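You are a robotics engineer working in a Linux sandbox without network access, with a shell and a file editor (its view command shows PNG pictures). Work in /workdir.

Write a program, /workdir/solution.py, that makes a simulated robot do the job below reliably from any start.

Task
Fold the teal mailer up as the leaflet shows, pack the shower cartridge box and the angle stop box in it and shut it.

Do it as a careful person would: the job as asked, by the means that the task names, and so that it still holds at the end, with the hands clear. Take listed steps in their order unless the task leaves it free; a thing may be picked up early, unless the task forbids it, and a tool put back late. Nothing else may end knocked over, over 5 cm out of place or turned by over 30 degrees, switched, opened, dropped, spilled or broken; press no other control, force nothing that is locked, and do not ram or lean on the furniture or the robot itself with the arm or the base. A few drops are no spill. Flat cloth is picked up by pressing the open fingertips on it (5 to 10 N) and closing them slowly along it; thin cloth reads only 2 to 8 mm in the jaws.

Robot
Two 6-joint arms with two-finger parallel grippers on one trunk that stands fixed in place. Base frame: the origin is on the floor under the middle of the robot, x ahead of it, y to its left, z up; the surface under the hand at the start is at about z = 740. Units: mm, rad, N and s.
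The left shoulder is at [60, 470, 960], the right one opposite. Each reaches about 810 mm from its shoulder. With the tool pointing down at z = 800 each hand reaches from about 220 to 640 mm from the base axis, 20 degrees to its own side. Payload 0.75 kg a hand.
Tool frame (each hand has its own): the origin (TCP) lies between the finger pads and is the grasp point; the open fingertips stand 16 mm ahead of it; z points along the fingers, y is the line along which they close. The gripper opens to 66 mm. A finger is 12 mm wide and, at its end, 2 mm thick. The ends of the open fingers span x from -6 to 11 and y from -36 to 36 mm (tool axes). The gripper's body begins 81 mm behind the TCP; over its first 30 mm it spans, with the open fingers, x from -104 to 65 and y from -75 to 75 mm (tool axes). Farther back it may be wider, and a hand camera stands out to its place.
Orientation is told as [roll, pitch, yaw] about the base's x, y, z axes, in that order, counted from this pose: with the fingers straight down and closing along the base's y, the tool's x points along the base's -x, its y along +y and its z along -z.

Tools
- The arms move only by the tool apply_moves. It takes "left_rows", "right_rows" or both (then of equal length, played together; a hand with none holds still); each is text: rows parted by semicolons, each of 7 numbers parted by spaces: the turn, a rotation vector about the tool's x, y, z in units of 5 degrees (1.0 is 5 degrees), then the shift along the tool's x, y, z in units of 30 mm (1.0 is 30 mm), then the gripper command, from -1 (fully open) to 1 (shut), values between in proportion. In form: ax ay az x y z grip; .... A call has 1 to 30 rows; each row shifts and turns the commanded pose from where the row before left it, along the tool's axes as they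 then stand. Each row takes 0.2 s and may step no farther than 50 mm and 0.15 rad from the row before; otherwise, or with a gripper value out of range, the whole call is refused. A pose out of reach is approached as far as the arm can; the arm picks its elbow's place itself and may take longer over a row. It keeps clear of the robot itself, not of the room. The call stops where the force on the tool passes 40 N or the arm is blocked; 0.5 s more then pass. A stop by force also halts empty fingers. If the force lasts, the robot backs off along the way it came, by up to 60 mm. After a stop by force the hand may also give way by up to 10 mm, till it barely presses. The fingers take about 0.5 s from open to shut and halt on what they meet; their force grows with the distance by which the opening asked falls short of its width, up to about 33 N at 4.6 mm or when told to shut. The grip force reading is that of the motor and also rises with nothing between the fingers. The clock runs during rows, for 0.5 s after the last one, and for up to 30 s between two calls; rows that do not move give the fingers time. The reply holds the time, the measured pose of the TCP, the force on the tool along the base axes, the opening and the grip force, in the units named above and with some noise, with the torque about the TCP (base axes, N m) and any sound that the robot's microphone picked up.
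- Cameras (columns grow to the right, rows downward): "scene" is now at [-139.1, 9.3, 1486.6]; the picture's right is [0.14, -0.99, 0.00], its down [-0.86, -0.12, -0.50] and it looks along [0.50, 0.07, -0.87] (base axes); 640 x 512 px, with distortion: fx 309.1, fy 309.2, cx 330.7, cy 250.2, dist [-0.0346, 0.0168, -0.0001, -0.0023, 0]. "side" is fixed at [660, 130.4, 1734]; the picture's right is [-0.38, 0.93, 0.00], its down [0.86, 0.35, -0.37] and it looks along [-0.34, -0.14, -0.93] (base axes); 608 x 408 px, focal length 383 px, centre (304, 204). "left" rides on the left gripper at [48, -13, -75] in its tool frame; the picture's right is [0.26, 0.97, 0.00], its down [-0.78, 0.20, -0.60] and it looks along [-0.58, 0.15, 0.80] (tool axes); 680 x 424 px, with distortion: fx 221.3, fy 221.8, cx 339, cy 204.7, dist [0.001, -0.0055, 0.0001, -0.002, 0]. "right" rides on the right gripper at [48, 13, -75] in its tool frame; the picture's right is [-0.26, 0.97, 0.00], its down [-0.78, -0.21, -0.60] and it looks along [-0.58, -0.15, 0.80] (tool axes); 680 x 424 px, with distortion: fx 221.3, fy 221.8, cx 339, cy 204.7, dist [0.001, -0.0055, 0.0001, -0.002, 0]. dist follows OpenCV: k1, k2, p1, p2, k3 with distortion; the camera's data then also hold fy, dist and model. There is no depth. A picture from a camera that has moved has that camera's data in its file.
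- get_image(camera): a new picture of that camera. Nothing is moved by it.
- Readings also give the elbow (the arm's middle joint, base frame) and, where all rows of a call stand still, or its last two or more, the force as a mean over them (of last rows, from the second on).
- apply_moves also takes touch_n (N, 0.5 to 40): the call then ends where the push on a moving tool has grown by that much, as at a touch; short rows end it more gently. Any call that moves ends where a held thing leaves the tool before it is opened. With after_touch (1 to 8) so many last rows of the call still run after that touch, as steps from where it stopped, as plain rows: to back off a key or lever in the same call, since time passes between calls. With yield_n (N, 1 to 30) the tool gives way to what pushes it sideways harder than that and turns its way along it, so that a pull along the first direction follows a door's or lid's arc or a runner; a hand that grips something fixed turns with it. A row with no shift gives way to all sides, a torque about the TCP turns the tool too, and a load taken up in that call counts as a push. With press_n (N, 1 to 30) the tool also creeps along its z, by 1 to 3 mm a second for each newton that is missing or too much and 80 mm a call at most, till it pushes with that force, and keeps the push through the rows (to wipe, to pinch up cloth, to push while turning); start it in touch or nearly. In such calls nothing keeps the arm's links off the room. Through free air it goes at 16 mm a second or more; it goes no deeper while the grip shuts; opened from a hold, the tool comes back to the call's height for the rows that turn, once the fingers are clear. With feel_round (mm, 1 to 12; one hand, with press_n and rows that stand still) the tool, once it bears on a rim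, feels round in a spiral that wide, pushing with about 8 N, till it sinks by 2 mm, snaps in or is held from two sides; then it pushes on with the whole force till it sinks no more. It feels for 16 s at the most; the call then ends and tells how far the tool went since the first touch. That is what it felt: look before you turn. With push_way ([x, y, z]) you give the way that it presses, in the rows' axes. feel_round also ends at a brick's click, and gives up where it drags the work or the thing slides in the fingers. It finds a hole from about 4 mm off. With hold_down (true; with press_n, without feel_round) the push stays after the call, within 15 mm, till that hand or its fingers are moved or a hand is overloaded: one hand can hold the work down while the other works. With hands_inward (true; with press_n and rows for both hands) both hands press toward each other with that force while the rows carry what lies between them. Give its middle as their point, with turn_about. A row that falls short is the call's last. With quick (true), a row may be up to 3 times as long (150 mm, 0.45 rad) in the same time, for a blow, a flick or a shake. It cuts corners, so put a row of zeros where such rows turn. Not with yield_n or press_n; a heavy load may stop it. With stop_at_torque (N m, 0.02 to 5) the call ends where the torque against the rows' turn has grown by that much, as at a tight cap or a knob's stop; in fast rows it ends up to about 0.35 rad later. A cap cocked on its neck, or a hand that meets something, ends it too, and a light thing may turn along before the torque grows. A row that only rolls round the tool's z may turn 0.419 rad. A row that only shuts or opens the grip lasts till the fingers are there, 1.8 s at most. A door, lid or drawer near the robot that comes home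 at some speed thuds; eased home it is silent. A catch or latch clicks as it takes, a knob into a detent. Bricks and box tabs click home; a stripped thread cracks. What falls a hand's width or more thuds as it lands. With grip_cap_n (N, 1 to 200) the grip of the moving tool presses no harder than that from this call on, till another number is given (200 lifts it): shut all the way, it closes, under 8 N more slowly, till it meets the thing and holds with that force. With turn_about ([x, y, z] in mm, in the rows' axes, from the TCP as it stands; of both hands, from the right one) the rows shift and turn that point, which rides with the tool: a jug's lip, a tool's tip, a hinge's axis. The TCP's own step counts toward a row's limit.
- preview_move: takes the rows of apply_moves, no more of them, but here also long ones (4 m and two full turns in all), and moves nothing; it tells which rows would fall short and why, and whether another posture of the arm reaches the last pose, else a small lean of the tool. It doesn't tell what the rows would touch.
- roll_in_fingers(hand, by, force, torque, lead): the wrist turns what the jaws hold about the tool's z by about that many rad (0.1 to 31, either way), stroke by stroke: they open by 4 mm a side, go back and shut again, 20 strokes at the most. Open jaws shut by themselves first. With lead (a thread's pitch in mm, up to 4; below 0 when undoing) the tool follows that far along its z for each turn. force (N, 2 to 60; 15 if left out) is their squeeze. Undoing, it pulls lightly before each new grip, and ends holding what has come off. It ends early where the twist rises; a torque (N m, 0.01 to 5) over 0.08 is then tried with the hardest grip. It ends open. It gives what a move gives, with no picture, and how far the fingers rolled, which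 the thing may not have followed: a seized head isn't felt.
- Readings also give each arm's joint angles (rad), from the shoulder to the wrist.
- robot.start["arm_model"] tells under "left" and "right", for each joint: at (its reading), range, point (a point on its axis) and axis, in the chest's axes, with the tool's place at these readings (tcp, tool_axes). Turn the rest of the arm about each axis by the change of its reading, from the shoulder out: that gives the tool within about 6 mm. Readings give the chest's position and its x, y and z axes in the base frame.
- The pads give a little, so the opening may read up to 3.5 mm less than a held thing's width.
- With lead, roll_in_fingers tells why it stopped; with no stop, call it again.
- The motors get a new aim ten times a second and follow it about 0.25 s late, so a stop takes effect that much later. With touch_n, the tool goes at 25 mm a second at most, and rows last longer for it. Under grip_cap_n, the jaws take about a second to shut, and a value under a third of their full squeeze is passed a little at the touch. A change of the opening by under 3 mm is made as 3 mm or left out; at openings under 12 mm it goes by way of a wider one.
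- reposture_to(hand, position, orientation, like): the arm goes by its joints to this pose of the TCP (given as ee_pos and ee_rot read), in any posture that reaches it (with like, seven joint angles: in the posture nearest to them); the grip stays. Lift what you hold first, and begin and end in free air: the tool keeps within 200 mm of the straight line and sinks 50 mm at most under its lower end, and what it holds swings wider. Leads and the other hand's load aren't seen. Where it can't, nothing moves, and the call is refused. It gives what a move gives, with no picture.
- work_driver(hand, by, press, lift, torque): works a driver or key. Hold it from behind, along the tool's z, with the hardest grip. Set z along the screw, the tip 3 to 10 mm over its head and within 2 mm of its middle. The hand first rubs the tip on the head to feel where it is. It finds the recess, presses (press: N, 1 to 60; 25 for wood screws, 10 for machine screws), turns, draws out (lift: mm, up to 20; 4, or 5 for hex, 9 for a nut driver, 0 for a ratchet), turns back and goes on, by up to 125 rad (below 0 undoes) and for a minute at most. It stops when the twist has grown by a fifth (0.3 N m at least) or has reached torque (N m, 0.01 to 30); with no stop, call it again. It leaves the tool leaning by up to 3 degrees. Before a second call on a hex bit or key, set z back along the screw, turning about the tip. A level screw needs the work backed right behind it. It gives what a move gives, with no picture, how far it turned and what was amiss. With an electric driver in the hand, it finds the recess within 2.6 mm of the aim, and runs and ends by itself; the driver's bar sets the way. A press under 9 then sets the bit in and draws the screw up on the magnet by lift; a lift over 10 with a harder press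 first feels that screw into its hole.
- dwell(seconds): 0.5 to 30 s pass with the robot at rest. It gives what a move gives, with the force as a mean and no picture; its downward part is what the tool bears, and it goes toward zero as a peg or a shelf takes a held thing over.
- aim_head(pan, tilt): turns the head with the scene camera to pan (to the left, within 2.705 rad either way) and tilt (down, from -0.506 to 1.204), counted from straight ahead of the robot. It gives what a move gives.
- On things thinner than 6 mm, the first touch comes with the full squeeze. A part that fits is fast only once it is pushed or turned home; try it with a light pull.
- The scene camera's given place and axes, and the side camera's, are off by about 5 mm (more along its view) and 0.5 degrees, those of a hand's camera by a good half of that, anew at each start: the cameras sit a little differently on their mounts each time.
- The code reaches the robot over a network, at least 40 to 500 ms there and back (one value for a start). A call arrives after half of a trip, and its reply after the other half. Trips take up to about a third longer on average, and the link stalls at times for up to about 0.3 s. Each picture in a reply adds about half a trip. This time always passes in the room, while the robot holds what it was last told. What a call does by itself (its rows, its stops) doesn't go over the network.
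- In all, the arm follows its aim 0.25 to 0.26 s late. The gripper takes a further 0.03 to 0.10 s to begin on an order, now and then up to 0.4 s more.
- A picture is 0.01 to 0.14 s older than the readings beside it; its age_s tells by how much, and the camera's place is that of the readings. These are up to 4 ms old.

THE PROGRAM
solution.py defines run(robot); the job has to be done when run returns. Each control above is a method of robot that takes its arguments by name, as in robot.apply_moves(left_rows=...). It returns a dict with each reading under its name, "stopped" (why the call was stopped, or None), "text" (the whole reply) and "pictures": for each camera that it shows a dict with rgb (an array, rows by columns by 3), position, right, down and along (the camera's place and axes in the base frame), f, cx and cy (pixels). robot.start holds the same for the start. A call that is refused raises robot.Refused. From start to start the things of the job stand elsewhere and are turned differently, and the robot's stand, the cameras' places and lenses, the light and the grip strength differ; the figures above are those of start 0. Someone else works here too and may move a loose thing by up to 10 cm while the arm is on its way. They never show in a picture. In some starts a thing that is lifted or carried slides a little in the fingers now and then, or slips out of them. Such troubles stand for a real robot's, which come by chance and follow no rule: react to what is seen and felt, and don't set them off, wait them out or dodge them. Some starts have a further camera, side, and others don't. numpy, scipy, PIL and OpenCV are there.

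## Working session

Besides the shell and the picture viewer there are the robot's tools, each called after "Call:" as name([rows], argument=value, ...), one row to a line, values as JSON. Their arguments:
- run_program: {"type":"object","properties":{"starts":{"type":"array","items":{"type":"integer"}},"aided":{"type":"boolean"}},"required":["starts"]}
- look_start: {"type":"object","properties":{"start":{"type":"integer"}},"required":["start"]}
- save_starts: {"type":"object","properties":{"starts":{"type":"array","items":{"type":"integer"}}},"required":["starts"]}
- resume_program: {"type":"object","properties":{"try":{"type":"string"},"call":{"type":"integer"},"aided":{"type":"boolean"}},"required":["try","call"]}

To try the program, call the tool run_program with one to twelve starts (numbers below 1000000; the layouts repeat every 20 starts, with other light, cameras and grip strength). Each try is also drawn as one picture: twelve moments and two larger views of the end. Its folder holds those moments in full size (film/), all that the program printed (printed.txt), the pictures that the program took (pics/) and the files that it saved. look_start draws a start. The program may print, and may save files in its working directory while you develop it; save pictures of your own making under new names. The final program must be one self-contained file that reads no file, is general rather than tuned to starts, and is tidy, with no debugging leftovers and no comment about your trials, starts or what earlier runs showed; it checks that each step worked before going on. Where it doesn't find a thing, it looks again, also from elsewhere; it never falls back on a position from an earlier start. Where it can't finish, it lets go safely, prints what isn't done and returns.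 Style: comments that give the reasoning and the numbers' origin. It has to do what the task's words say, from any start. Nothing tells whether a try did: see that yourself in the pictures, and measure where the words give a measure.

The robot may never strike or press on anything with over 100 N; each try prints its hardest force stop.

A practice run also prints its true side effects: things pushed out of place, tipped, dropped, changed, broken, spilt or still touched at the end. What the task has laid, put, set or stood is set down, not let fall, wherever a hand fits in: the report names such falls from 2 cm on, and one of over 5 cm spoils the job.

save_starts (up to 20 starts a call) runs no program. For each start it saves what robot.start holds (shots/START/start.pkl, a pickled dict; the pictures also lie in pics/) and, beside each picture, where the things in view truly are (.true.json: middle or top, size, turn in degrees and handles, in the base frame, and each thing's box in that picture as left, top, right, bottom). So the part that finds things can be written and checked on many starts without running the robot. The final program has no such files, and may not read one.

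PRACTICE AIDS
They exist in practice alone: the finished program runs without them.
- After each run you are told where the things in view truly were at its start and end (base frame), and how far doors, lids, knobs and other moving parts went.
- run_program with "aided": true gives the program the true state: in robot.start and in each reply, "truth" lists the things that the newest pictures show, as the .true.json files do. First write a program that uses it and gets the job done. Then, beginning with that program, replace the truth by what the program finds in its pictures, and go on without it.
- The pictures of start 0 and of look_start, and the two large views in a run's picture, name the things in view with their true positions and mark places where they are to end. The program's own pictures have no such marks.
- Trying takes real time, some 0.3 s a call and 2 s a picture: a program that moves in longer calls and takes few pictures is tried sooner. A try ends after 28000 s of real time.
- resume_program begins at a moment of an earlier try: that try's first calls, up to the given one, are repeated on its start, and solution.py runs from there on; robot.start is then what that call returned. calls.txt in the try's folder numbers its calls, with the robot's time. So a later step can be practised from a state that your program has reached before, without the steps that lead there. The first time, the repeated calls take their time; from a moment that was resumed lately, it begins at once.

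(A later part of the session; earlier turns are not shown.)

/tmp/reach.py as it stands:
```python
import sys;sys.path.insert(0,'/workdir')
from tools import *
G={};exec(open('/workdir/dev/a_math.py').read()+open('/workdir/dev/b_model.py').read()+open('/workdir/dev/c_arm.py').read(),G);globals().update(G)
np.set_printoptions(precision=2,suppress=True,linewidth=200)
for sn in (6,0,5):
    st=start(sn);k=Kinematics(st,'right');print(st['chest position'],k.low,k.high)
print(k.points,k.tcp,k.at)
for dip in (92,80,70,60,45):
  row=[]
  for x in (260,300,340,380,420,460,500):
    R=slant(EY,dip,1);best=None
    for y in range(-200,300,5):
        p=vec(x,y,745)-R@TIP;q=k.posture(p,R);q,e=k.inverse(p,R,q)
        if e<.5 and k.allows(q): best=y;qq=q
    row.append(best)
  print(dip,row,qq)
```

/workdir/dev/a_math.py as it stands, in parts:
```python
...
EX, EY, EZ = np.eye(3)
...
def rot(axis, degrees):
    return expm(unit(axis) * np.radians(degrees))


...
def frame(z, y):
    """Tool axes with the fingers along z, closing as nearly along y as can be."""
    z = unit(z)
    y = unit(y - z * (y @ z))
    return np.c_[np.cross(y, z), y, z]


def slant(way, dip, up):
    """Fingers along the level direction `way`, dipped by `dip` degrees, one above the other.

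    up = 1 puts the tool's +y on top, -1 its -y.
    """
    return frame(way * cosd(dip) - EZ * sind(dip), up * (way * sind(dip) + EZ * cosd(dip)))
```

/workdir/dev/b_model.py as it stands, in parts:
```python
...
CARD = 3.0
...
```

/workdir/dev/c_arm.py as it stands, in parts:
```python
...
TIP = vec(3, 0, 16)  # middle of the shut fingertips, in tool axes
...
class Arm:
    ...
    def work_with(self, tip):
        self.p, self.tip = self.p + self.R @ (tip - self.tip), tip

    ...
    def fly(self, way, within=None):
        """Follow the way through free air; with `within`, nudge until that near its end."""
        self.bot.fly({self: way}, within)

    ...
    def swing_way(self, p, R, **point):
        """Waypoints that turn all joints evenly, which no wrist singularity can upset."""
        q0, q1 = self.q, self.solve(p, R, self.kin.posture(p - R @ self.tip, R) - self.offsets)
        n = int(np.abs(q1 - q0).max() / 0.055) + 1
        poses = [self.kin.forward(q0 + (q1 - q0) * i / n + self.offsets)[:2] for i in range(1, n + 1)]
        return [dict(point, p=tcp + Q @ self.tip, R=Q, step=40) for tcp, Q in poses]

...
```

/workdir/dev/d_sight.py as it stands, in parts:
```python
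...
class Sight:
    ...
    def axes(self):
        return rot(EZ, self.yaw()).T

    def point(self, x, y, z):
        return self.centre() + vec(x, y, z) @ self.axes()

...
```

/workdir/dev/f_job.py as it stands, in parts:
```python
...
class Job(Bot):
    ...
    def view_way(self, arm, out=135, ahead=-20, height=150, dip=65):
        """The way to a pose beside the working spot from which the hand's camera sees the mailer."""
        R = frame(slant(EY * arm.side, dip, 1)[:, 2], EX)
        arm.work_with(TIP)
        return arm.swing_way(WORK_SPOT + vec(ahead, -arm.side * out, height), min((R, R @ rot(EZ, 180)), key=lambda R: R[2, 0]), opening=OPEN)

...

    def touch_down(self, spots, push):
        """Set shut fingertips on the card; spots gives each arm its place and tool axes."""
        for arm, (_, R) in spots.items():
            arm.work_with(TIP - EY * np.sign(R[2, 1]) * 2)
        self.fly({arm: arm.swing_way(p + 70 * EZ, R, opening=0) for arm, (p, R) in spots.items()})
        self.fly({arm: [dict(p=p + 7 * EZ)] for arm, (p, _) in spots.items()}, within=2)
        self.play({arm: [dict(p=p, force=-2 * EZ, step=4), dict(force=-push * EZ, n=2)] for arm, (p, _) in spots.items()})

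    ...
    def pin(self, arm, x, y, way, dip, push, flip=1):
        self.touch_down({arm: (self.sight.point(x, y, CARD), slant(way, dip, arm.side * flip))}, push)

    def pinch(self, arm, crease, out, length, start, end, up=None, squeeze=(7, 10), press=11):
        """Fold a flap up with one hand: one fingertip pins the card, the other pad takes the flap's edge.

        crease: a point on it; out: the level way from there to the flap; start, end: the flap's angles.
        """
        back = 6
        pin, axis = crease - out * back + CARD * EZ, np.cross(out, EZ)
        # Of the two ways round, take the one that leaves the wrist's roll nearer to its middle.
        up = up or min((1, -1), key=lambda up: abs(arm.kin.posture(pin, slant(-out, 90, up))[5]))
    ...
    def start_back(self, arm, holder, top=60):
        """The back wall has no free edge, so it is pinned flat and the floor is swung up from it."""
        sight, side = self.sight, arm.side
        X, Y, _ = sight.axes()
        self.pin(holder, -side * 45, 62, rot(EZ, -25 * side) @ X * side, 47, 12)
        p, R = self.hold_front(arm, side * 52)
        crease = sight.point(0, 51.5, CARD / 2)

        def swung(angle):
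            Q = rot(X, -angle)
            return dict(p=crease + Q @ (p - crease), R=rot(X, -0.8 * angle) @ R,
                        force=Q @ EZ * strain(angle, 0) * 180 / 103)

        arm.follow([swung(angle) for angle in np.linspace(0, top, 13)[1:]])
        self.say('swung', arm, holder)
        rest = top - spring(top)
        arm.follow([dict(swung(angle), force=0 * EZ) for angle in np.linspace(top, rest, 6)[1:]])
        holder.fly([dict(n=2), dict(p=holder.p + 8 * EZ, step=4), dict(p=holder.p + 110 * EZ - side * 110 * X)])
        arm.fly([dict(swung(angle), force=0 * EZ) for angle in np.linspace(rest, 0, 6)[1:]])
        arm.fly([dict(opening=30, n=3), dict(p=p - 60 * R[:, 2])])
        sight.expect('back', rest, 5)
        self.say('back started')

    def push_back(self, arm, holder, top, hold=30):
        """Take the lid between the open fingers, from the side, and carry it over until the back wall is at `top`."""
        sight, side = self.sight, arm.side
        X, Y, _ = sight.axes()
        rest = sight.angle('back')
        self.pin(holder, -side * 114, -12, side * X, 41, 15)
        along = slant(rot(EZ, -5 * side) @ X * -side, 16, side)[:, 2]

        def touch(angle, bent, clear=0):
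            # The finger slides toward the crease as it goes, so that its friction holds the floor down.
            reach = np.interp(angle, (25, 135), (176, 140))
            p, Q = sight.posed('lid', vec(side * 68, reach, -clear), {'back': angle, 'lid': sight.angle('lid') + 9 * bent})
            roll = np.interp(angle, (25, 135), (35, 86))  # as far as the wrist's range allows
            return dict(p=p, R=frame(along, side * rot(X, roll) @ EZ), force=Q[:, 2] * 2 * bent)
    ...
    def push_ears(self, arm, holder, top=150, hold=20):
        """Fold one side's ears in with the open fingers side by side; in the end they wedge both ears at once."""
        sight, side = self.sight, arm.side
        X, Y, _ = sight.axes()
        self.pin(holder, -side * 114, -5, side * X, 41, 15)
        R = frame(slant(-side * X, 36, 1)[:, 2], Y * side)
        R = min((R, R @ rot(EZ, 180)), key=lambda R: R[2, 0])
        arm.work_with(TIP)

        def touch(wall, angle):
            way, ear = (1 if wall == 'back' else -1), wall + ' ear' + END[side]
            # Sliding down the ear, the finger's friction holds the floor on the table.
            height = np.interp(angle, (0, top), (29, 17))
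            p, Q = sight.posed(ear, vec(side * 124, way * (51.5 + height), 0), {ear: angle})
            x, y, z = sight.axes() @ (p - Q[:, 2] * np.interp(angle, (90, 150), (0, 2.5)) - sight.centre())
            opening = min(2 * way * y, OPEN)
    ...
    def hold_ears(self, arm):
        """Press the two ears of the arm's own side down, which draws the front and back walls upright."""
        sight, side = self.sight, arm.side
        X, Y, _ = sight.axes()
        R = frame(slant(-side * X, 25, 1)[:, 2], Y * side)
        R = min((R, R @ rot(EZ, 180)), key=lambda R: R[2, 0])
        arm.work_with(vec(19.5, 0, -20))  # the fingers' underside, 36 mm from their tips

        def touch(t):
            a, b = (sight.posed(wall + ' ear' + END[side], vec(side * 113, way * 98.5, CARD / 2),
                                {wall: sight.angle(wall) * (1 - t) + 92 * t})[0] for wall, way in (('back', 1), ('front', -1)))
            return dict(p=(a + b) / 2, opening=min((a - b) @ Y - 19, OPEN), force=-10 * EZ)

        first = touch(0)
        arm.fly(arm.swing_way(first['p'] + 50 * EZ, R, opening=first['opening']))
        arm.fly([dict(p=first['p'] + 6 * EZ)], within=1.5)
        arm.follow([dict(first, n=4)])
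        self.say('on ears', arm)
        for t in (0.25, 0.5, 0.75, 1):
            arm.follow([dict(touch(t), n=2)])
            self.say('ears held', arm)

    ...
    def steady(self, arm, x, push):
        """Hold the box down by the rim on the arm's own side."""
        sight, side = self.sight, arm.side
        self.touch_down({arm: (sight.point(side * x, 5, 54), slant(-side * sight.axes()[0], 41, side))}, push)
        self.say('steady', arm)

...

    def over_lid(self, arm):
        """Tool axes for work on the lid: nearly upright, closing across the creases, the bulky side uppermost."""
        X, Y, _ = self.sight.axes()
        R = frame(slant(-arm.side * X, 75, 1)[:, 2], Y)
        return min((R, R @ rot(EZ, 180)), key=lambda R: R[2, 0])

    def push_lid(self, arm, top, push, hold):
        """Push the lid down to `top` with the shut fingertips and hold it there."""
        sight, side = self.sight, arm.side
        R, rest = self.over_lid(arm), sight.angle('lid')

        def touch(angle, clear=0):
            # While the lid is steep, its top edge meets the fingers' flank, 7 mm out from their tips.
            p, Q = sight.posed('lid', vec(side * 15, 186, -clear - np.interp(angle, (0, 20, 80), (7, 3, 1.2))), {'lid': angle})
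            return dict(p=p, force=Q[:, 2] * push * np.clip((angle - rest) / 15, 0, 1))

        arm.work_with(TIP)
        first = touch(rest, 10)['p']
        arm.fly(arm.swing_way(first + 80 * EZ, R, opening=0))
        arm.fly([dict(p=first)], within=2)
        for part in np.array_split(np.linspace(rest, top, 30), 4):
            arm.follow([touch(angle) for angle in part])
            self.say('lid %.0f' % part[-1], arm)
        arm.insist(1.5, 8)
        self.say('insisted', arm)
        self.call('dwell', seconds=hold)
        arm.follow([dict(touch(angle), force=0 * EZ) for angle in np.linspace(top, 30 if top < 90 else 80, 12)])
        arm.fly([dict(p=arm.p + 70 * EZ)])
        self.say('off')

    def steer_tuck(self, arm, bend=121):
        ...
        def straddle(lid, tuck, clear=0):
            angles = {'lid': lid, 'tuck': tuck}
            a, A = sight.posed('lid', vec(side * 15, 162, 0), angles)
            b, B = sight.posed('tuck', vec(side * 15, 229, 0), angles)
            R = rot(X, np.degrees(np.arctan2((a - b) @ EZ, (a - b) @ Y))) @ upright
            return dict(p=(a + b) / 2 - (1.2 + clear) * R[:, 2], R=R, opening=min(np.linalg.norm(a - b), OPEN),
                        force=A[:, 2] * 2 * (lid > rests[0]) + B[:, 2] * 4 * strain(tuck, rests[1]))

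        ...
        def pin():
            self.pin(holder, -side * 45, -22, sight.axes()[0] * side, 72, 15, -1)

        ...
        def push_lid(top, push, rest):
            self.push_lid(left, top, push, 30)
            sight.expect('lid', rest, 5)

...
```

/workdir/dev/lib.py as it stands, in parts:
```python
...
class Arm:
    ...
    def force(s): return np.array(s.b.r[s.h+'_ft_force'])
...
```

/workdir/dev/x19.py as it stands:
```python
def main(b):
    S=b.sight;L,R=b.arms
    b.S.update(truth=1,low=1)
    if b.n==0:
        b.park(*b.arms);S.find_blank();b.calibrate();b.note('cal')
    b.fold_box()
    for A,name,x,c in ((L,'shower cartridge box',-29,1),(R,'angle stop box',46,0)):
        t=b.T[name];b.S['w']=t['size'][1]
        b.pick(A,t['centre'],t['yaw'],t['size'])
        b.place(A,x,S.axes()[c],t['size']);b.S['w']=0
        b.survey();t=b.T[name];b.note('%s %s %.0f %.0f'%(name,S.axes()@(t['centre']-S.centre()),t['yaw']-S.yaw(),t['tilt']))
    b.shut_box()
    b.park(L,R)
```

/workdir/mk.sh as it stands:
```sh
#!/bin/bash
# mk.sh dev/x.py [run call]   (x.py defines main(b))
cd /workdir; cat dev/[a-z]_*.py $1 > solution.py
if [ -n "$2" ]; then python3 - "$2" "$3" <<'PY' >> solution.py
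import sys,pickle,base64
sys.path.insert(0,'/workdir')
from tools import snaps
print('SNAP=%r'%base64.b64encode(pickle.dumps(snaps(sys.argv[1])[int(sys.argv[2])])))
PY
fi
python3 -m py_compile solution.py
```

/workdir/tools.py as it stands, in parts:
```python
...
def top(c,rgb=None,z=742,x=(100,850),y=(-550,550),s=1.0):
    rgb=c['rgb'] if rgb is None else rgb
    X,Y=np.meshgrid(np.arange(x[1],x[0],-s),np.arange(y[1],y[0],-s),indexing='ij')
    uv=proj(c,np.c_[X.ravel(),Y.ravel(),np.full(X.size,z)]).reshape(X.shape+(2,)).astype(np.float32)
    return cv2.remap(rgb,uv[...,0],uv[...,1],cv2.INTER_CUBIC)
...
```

Call:
resume_program(try="052_start14", call=92, aided=true)

```text
start 14: the program ran to its end; ended at 324 s after 53 calls; force stops 0; side effects: none; picture: runs/054_start14/film.png
truly, at the start (base frame, mm): teal mailer middle [356.0, 101.0, 741.0], turned 138.0 degrees; shower cartridge box middle [375.0, 328.0, 757.0], turned 42.0 degrees; teal mailer inside top [353.0, 98.0, 743.0], turned 138.0 degrees; angle stop box middle [331.0, -380.0, 756.0], turned -178.0 degrees; teal mailer right front ear middle [323.0, 232.0, 741.0], turned to -0.0 degrees (shut 90.0, open 0.0); teal mailer left lid wing middle [329.0, -80.0, 741.0], turned to 0.0 degrees (shut 90.0, open 0.0); teal mailer front wall middle [407.0, 158.0, 741.0], turned to 0.0 degrees (shut 90.0, open 0.0); teal mailer left back ear middle [389.0, -30.0, 741.0], turned to 0.0 degrees (shut 90.0, open 0.0); teal mailer lid middle [255.0, -13.0, 741.0], turned to -0.0 degrees (shut 90.0, open 0.0); teal mailer tuck flap middle [207.0, -66.0, 741.0], turned to -0.0 degrees (shut 90.0, open 0.0); teal mailer back wall middle [305.0, 43.0, 741.0], turned to -0.0 degrees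 (shut 90.0, open 0.0); teal mailer right outer wall middle [267.0, 180.0, 741.0], turned to -0.0 degrees (shut 90.0, open 0.0); teal mailer right wall top middle [246.0, 199.0, 741.0], turned to 0.0 degrees (shut 90.0, open 0.0); teal mailer left outer wall middle [445.0, 22.0, 741.0], turned to -0.0 degrees (shut 90.0, open 0.0); teal mailer left wall top middle [466.0, 2.0, 741.0], turned to -0.0 degrees (shut 90.0, open 0.0); teal mailer left inner wall middle [487.0, -16.0, 741.0], turned to -0.0 degrees (shut 90.0, open 0.0)
truly, at the end (base frame, mm): teal mailer middle [352.0, -3.0, 741.0], turned -92.0 degrees; shower cartridge box middle [375.0, 328.0, 757.0], turned 42.0 degrees; teal mailer inside top [356.0, -3.0, 743.0], turned -92.0 degrees; angle stop box middle [331.0, -380.0, 756.0], turned -178.0 degrees; teal mailer left outer wall middle [355.0, 116.0, 742.0], turned to 0.0 degrees (shut 90.0, open 0.0); teal mailer left wall top middle [356.0, 145.0, 742.0], turned to 0.3 degrees (shut 90.0, open 0.0); teal mailer left front ear middle [279.0, 111.0, 742.0], turned to 0.4 degrees (shut 90.0, open 0.0); teal mailer left inner wall middle [357.0, 173.0, 742.0], turned to -0.0 degrees (shut 90.0, open 0.0); teal mailer right outer wall middle [349.0, -122.0, 742.0], turned to 0.1 degrees (shut 90.0, open 0.0); teal mailer left back ear middle [431.0, 107.0, 742.0], turned to 0.0 degrees (shut 90.0, open 0.0); teal mailer right wall top middle [348.0, -151.0, 742.0], turned to -0.0 degrees (shut 90.0, open 0.0); teal mailer right front ear middle [274.0, -113.0, 742.0], turned to 0.1 degrees (shut 90.0, open 0.0); teal mailer right back ear middle [425.0, -117.0, 742.0], turned to 0.1 degrees (shut 90.0, open 0.0); teal mailer front wall middle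 [275.0, -1.0, 742.0], turned to 0.0 degrees (shut 90.0, open 0.0); teal mailer back wall middle [429.0, -5.0, 742.0], turned to 0.0 degrees (shut 90.0, open 0.0); teal mailer right inner wall middle [347.0, -179.0, 742.0], turned to -0.0 degrees (shut 90.0, open 0.0)
truly, parts that move: teal mailer right front ear turns from 90 (shut) to 0 (open) degrees: -0 at the start, -0 to 0.1 on the way, 0.1 at the end; teal mailer left lid wing turns from 90 (shut) to 0 (open) degrees: 0 at the start, 0 to 0 on the way, 0 at the end; teal mailer front wall turns from 90 (shut) to 0 (open) degrees: 0 at the start, 0 to 0 on the way, 0 at the end; teal mailer left back ear turns from 90 (shut) to 0 (open) degrees: 0 at the start, 0 to 0 on the way, 0 at the end; teal mailer lid turns from 90 (shut) to 0 (open) degrees: -0 at the start, -0 to -0 on the way, 0 at the end; teal mailer tuck flap turns from 90 (shut) to 0 (open) degrees: -0 at the start, -0 to -0 on the way, -0 at the end; teal mailer back wall turns from 90 (shut) to 0 (open) degrees: -0 at the start, -0 to -0 on the way, 0 at the end; teal mailer right outer wall turns from 90 (shut) to 0 (open) degrees: -0 at the start, -0 to 0.1 on the way, 0.1 at the end
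side41 | 12: z2.9 F12 a-0 t0 | 16: z2.8 F14 a-0 t0 | 20: z2.7 F18 a-0 t0 | 24: z1.8 F23 a-0 t0 | 28: z1.9 F23 a1 t0 ol=1 M=(352 -3 741 y-91 t0)
shut70 | 12: z2.3 F14 a-0 t0 | 16: z2.3 F17 a-0 t0 | 20: z2.4 F18 a-0 t0 | 24: z2.3 F22 a-0 t0 ol=0 M=(352 -3 741 y-92 t0)
#73 placing the blank: M=(342 -11 y-130 M=(342 -11 742 y-130 t0)
#83 placing the blank: M=(355 0 y-90 M=(355 0 742 y-90 t0)
END 145 M=(352 -3 741 y-92 t0)
```

```bash
cd /workdir; python3 - <<'E'
s=open('dev/f_job.py').read()
def rep(a,b):
    global s
    assert s.count(a)==1,a
    s=s.replace(a,b)
rep('''    def touch_down(self, spots, push):
        """Set shut fingertips on the card; spots gives each arm its place and tool axes."""
        for arm, (_, R) in spots.items():
            arm.work_with(TIP - EY * np.sign(R[2, 1]) * 2)
        self.fly({arm: arm.swing_way(p + 70 * EZ, R, opening=0) for arm, (p, R) in spots.items()})
''','''    def touch_down(self, spots, push, opening=0):
        """Set the fingertips on the card; spots gives each arm its place and tool axes."""
        for arm, (_, R) in spots.items():
            arm.work_with(TIP + 6 * EX if opening else TIP - EY * np.sign(R[2, 1]) * 2)
        self.fly({arm: arm.swing_way(p + 70 * EZ, R, opening=opening) for arm, (p, R) in spots.items()})
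''')
rep('''    def pinch(self, arm,''','''    def abreast(self, arm, dip):
        """Tool axes for reaching in from the arm's own side, the fingers side by side, the bulky part on top."""
        X, Y, _ = self.sight.axes()
        R = frame(slant(-arm.side * X, dip, 1)[:, 2], Y)
        return min((R, R @ rot(EZ, 180)), key=lambda R: R[2, 0])

    def hold_flap(self, arm):
        """Hold the blank down by the flat outer wall on the arm's own side, between the ears."""
        if not arm.force.any():
            self.touch_down({arm: (self.sight.point(arm.side * 114, -15, CARD), self.abreast(arm, 41))}, 16, 30)

    def pinch(self, arm,''')
rep("self.pin(holder, -side * 45, 62, rot(EZ, -25 * side) @ X * side, 47, 12)","self.pin(holder, -side * 60, 72, rot(EZ, -20 * side) @ X * side, 47, 10)")
rep('''        arm.fly([dict(opening=30, n=3), dict(p=p - 60 * R[:, 2])])
''','''        # Left alone now, the blank may tip over onto its lid.
        self.hold_flap(holder)
        arm.fly([dict(opening=30, n=3), dict(p=p - 60 * R[:, 2])])
''')
rep("self.pin(holder, -side * 114, -12, side * X, 41, 15)","self.hold_flap(holder)")
rep('''        self.pin(holder, -side * 114, -5, side * X, 41, 15)
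        R = frame(slant(-side * X, 36, 1)[:, 2], Y * side)
        R = min((R, R @ rot(EZ, 180)), key=lambda R: R[2, 0])
''','''        self.hold_flap(holder)
        R = self.abreast(arm, 36)
''')
rep('''        R = frame(slant(-side * X, 25, 1)[:, 2], Y * side)
        R = min((R, R @ rot(EZ, 180)), key=lambda R: R[2, 0])
''','''        R = self.abreast(arm, 25)
''')
rep("self.touch_down({arm: (sight.point(side * x, 5, 54), slant(-side * sight.axes()[0], 41, side))}, push)",
    "self.touch_down({arm: (sight.point(side * x, -5, 54), self.abreast(arm, 41))}, push, 56)")
i=s.index('    def over_lid(');j=s.index('    def push_lid(')
s=s[:i]+s[j:]
s=s.replace('self.over_lid(arm)','self.abreast(arm, 75)')
rep('''        R = frame(slant(EY * arm.side, dip, 1)[:, 2], EX)
''','''        R = frame(slant(EY * arm.side, dip, 1)[:, 2], EX)
''')
rep('''        arm.fly(arm.swing_way(first + 80 * EZ, R, opening=0))
        arm.fly([dict(p=first)], within=2)
        for part in np.array_split(np.linspace(rest, top, 30), 4):''','''        # The way behind the upright lid leads over the tuck flap's top.
        above = np.r_[first[:2], first[2] + np.interp(rest, (0, 45), (85, 50))]
        arm.fly([dict(p=np.r_[arm.p[:2], max(arm.p[2], above[2])])])
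        arm.fly(arm.swing_way(above, R, opening=0))
        arm.fly([dict(p=first)], within=2)
        for part in np.array_split(np.linspace(rest, top, 30), 4):''')
s=s.replace("side * 15, 1","side * 24, 1").replace("side * 15, 229","side * 24, 229")
open('dev/f_job.py','w').write(s)
E
sed -i 's/^b.push_back(R,L,133)/b.push_back(R,L,133)/' reach_steps.txt; python3 reach.py; ./mk.sh dev/x19.py && python3 dry.py 5 2>&1 | grep -v "in flight\|rim right': 1\|inner.*: 9" | cut -c1-200
```

```text
('b.push_back(R,L,133)', ('push_back:927', 'sweep:866'), 'right joint [5] [-1.] ') [(-10, -20, -7)]
('b.push_ears(R,L)', ('push_ears:996', 'fly:337'), 'right joint [5] [-1.] ') [(-10, -20, -7)]
('b.push_ears(L,R)', ('push_ears:996', 'fly:337'), 'left joint [5] [-1.]  ') [(-10, 20, 7)]
('b.steady(R,84,14);b.fold_wing(L)', ('fold_wing:1192', 'twist:1181'), 'left too far          ') [(10, -20, -7)]
('b.push_lid(L,82,3,30)', ('push_lid:1213', 'swing_way:355'), 'left joint [2] [-1.]  ') [(10, -20, -7)]
('b.steady(R,84,14);b.fold_wing(L)', ('fold_wing:1192', 'twist:1181'), 'left joint [1] [1.]   ') [(10, -20, 7)]
('b.steady(L,84,14);b.fold_wing(R)', ('fold_wing:1192', 'twist:1181'), 'right joint [1] [1.]  ') [(10, 20, -7)]
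('b.pinch_front()', ('pinch_front:1270', 'pinch:849'), 'right joint [1] [1.]  ') [(10, 20, 7)]
('b.start_back(R,L)', ('start_back:895', 'follow:330'), 'right too far         ') [(10, 20, 7)]
('b.steady(L,84,14);b.fold_wing(R)', ('fold_wing:1192', 'twist:1181'), 'right joint [1 2] [ 1.') [(10, 20, 7)]
   ** CLOSE 181 ['pinch_side:1275', 'pinch:849'] {'right front ear right': 7}
   ** CLOSE 182 ['pinch_side:1275', 'pinch:857'] {'right front ear right': 8}
   ** CLOSE 240 ['pinch_side:1275', 'pinch:849'] {'left front ear left': 8}
   ** CLOSE 241 ['pinch_side:1275', 'pinch:857'] {'left front ear left': 8}
   ** CLOSE 249 ['pin:804', 'touch_down:760'] {'right outer right': 11, 'right rim right': 9, 'right inner right': 11}
   ** CLOSE 266 ['pin:804', 'touch_down:760'] {'right outer right': 11, 'right rim right': 9, 'right inner right': 11}
   ** CLOSE 330 ['fold_wing:1192', 'twist:1181'] {'right tuck': -5}
   ** CLOSE 332 ['fold_wing:1192', 'twist:1184'] {'right tuck': -5}
   ** CLOSE 348 ['fold_wing:1192', 'twist:1181'] {'left tuck': -5}
   ** CLOSE 350 ['fold_wing:1192', 'twist:1184'] {'left tuck': -5}
   ** CLOSE 383 ['push_lid:1331', 'push_lid:1216'] {'left tuck': 5}
   ** CLOSE 384 ['push_lid:1331', 'push_lid:1216'] {'left tuck': 6}
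   ** CLOSE 385 ['push_lid:1331', 'push_lid:1216'] {'left tuck': -12}
   ** CLOSE 387 ['push_lid:1331', 'push_lid:1221'] {'left tuck': -11}
   ** CLOSE 405 ['tuck_in:1326', 'steer_tuck:1245'] {'left tuck': 5}
dry ok ['END 431 M=(402 -22 741 y-88 t0)']
```

```bash
cd /workdir; ls; ls dev; wc -l dev/[a-z]_*.py dev/x19.py; cat mk.sh
```

```text
__pycache__
dev
dry.py
mk.sh
old
pics
reach.py
reach_steps.txt
runs
sheet.py
shots
solution.py
start0
tools.py
a_math.py
b_model.py
c_arm.py
d_sight.py
e_bot.py
f_job.py
lib.py
vis.py
x1.py
x10.py
x11.py
x12.py
x13.py
x14.py
x15.py
x16.py
x17.py
x18.py
x19.py
x2.py
x20.py
x21.py
x3.py
x4.py
x5.py
x6.py
x7.py
x8.py
x9.py
z_debug.py
   68 dev/a_math.py
   75 dev/b_model.py
  227 dev/c_arm.py
  255 dev/d_sight.py
   66 dev/e_bot.py
  649 dev/f_job.py
  108 dev/z_debug.py
   13 dev/x19.py
 1461 total
#!/bin/bash
# mk.sh dev/x.py [run call]   (x.py defines main(b))
cd /workdir; cat dev/[a-z]_*.py $1 > solution.py
if [ -n "$2" ]; then python3 - "$2" "$3" <<'PY' >> solution.py
import sys,pickle,base64
sys.path.insert(0,'/workdir')
from tools import snaps
print('SNAP=%r'%base64.b64encode(pickle.dumps(snaps(sys.argv[1])[int(sys.argv[2])])))
PY
fi
python3 -m py_compile solution.py
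```

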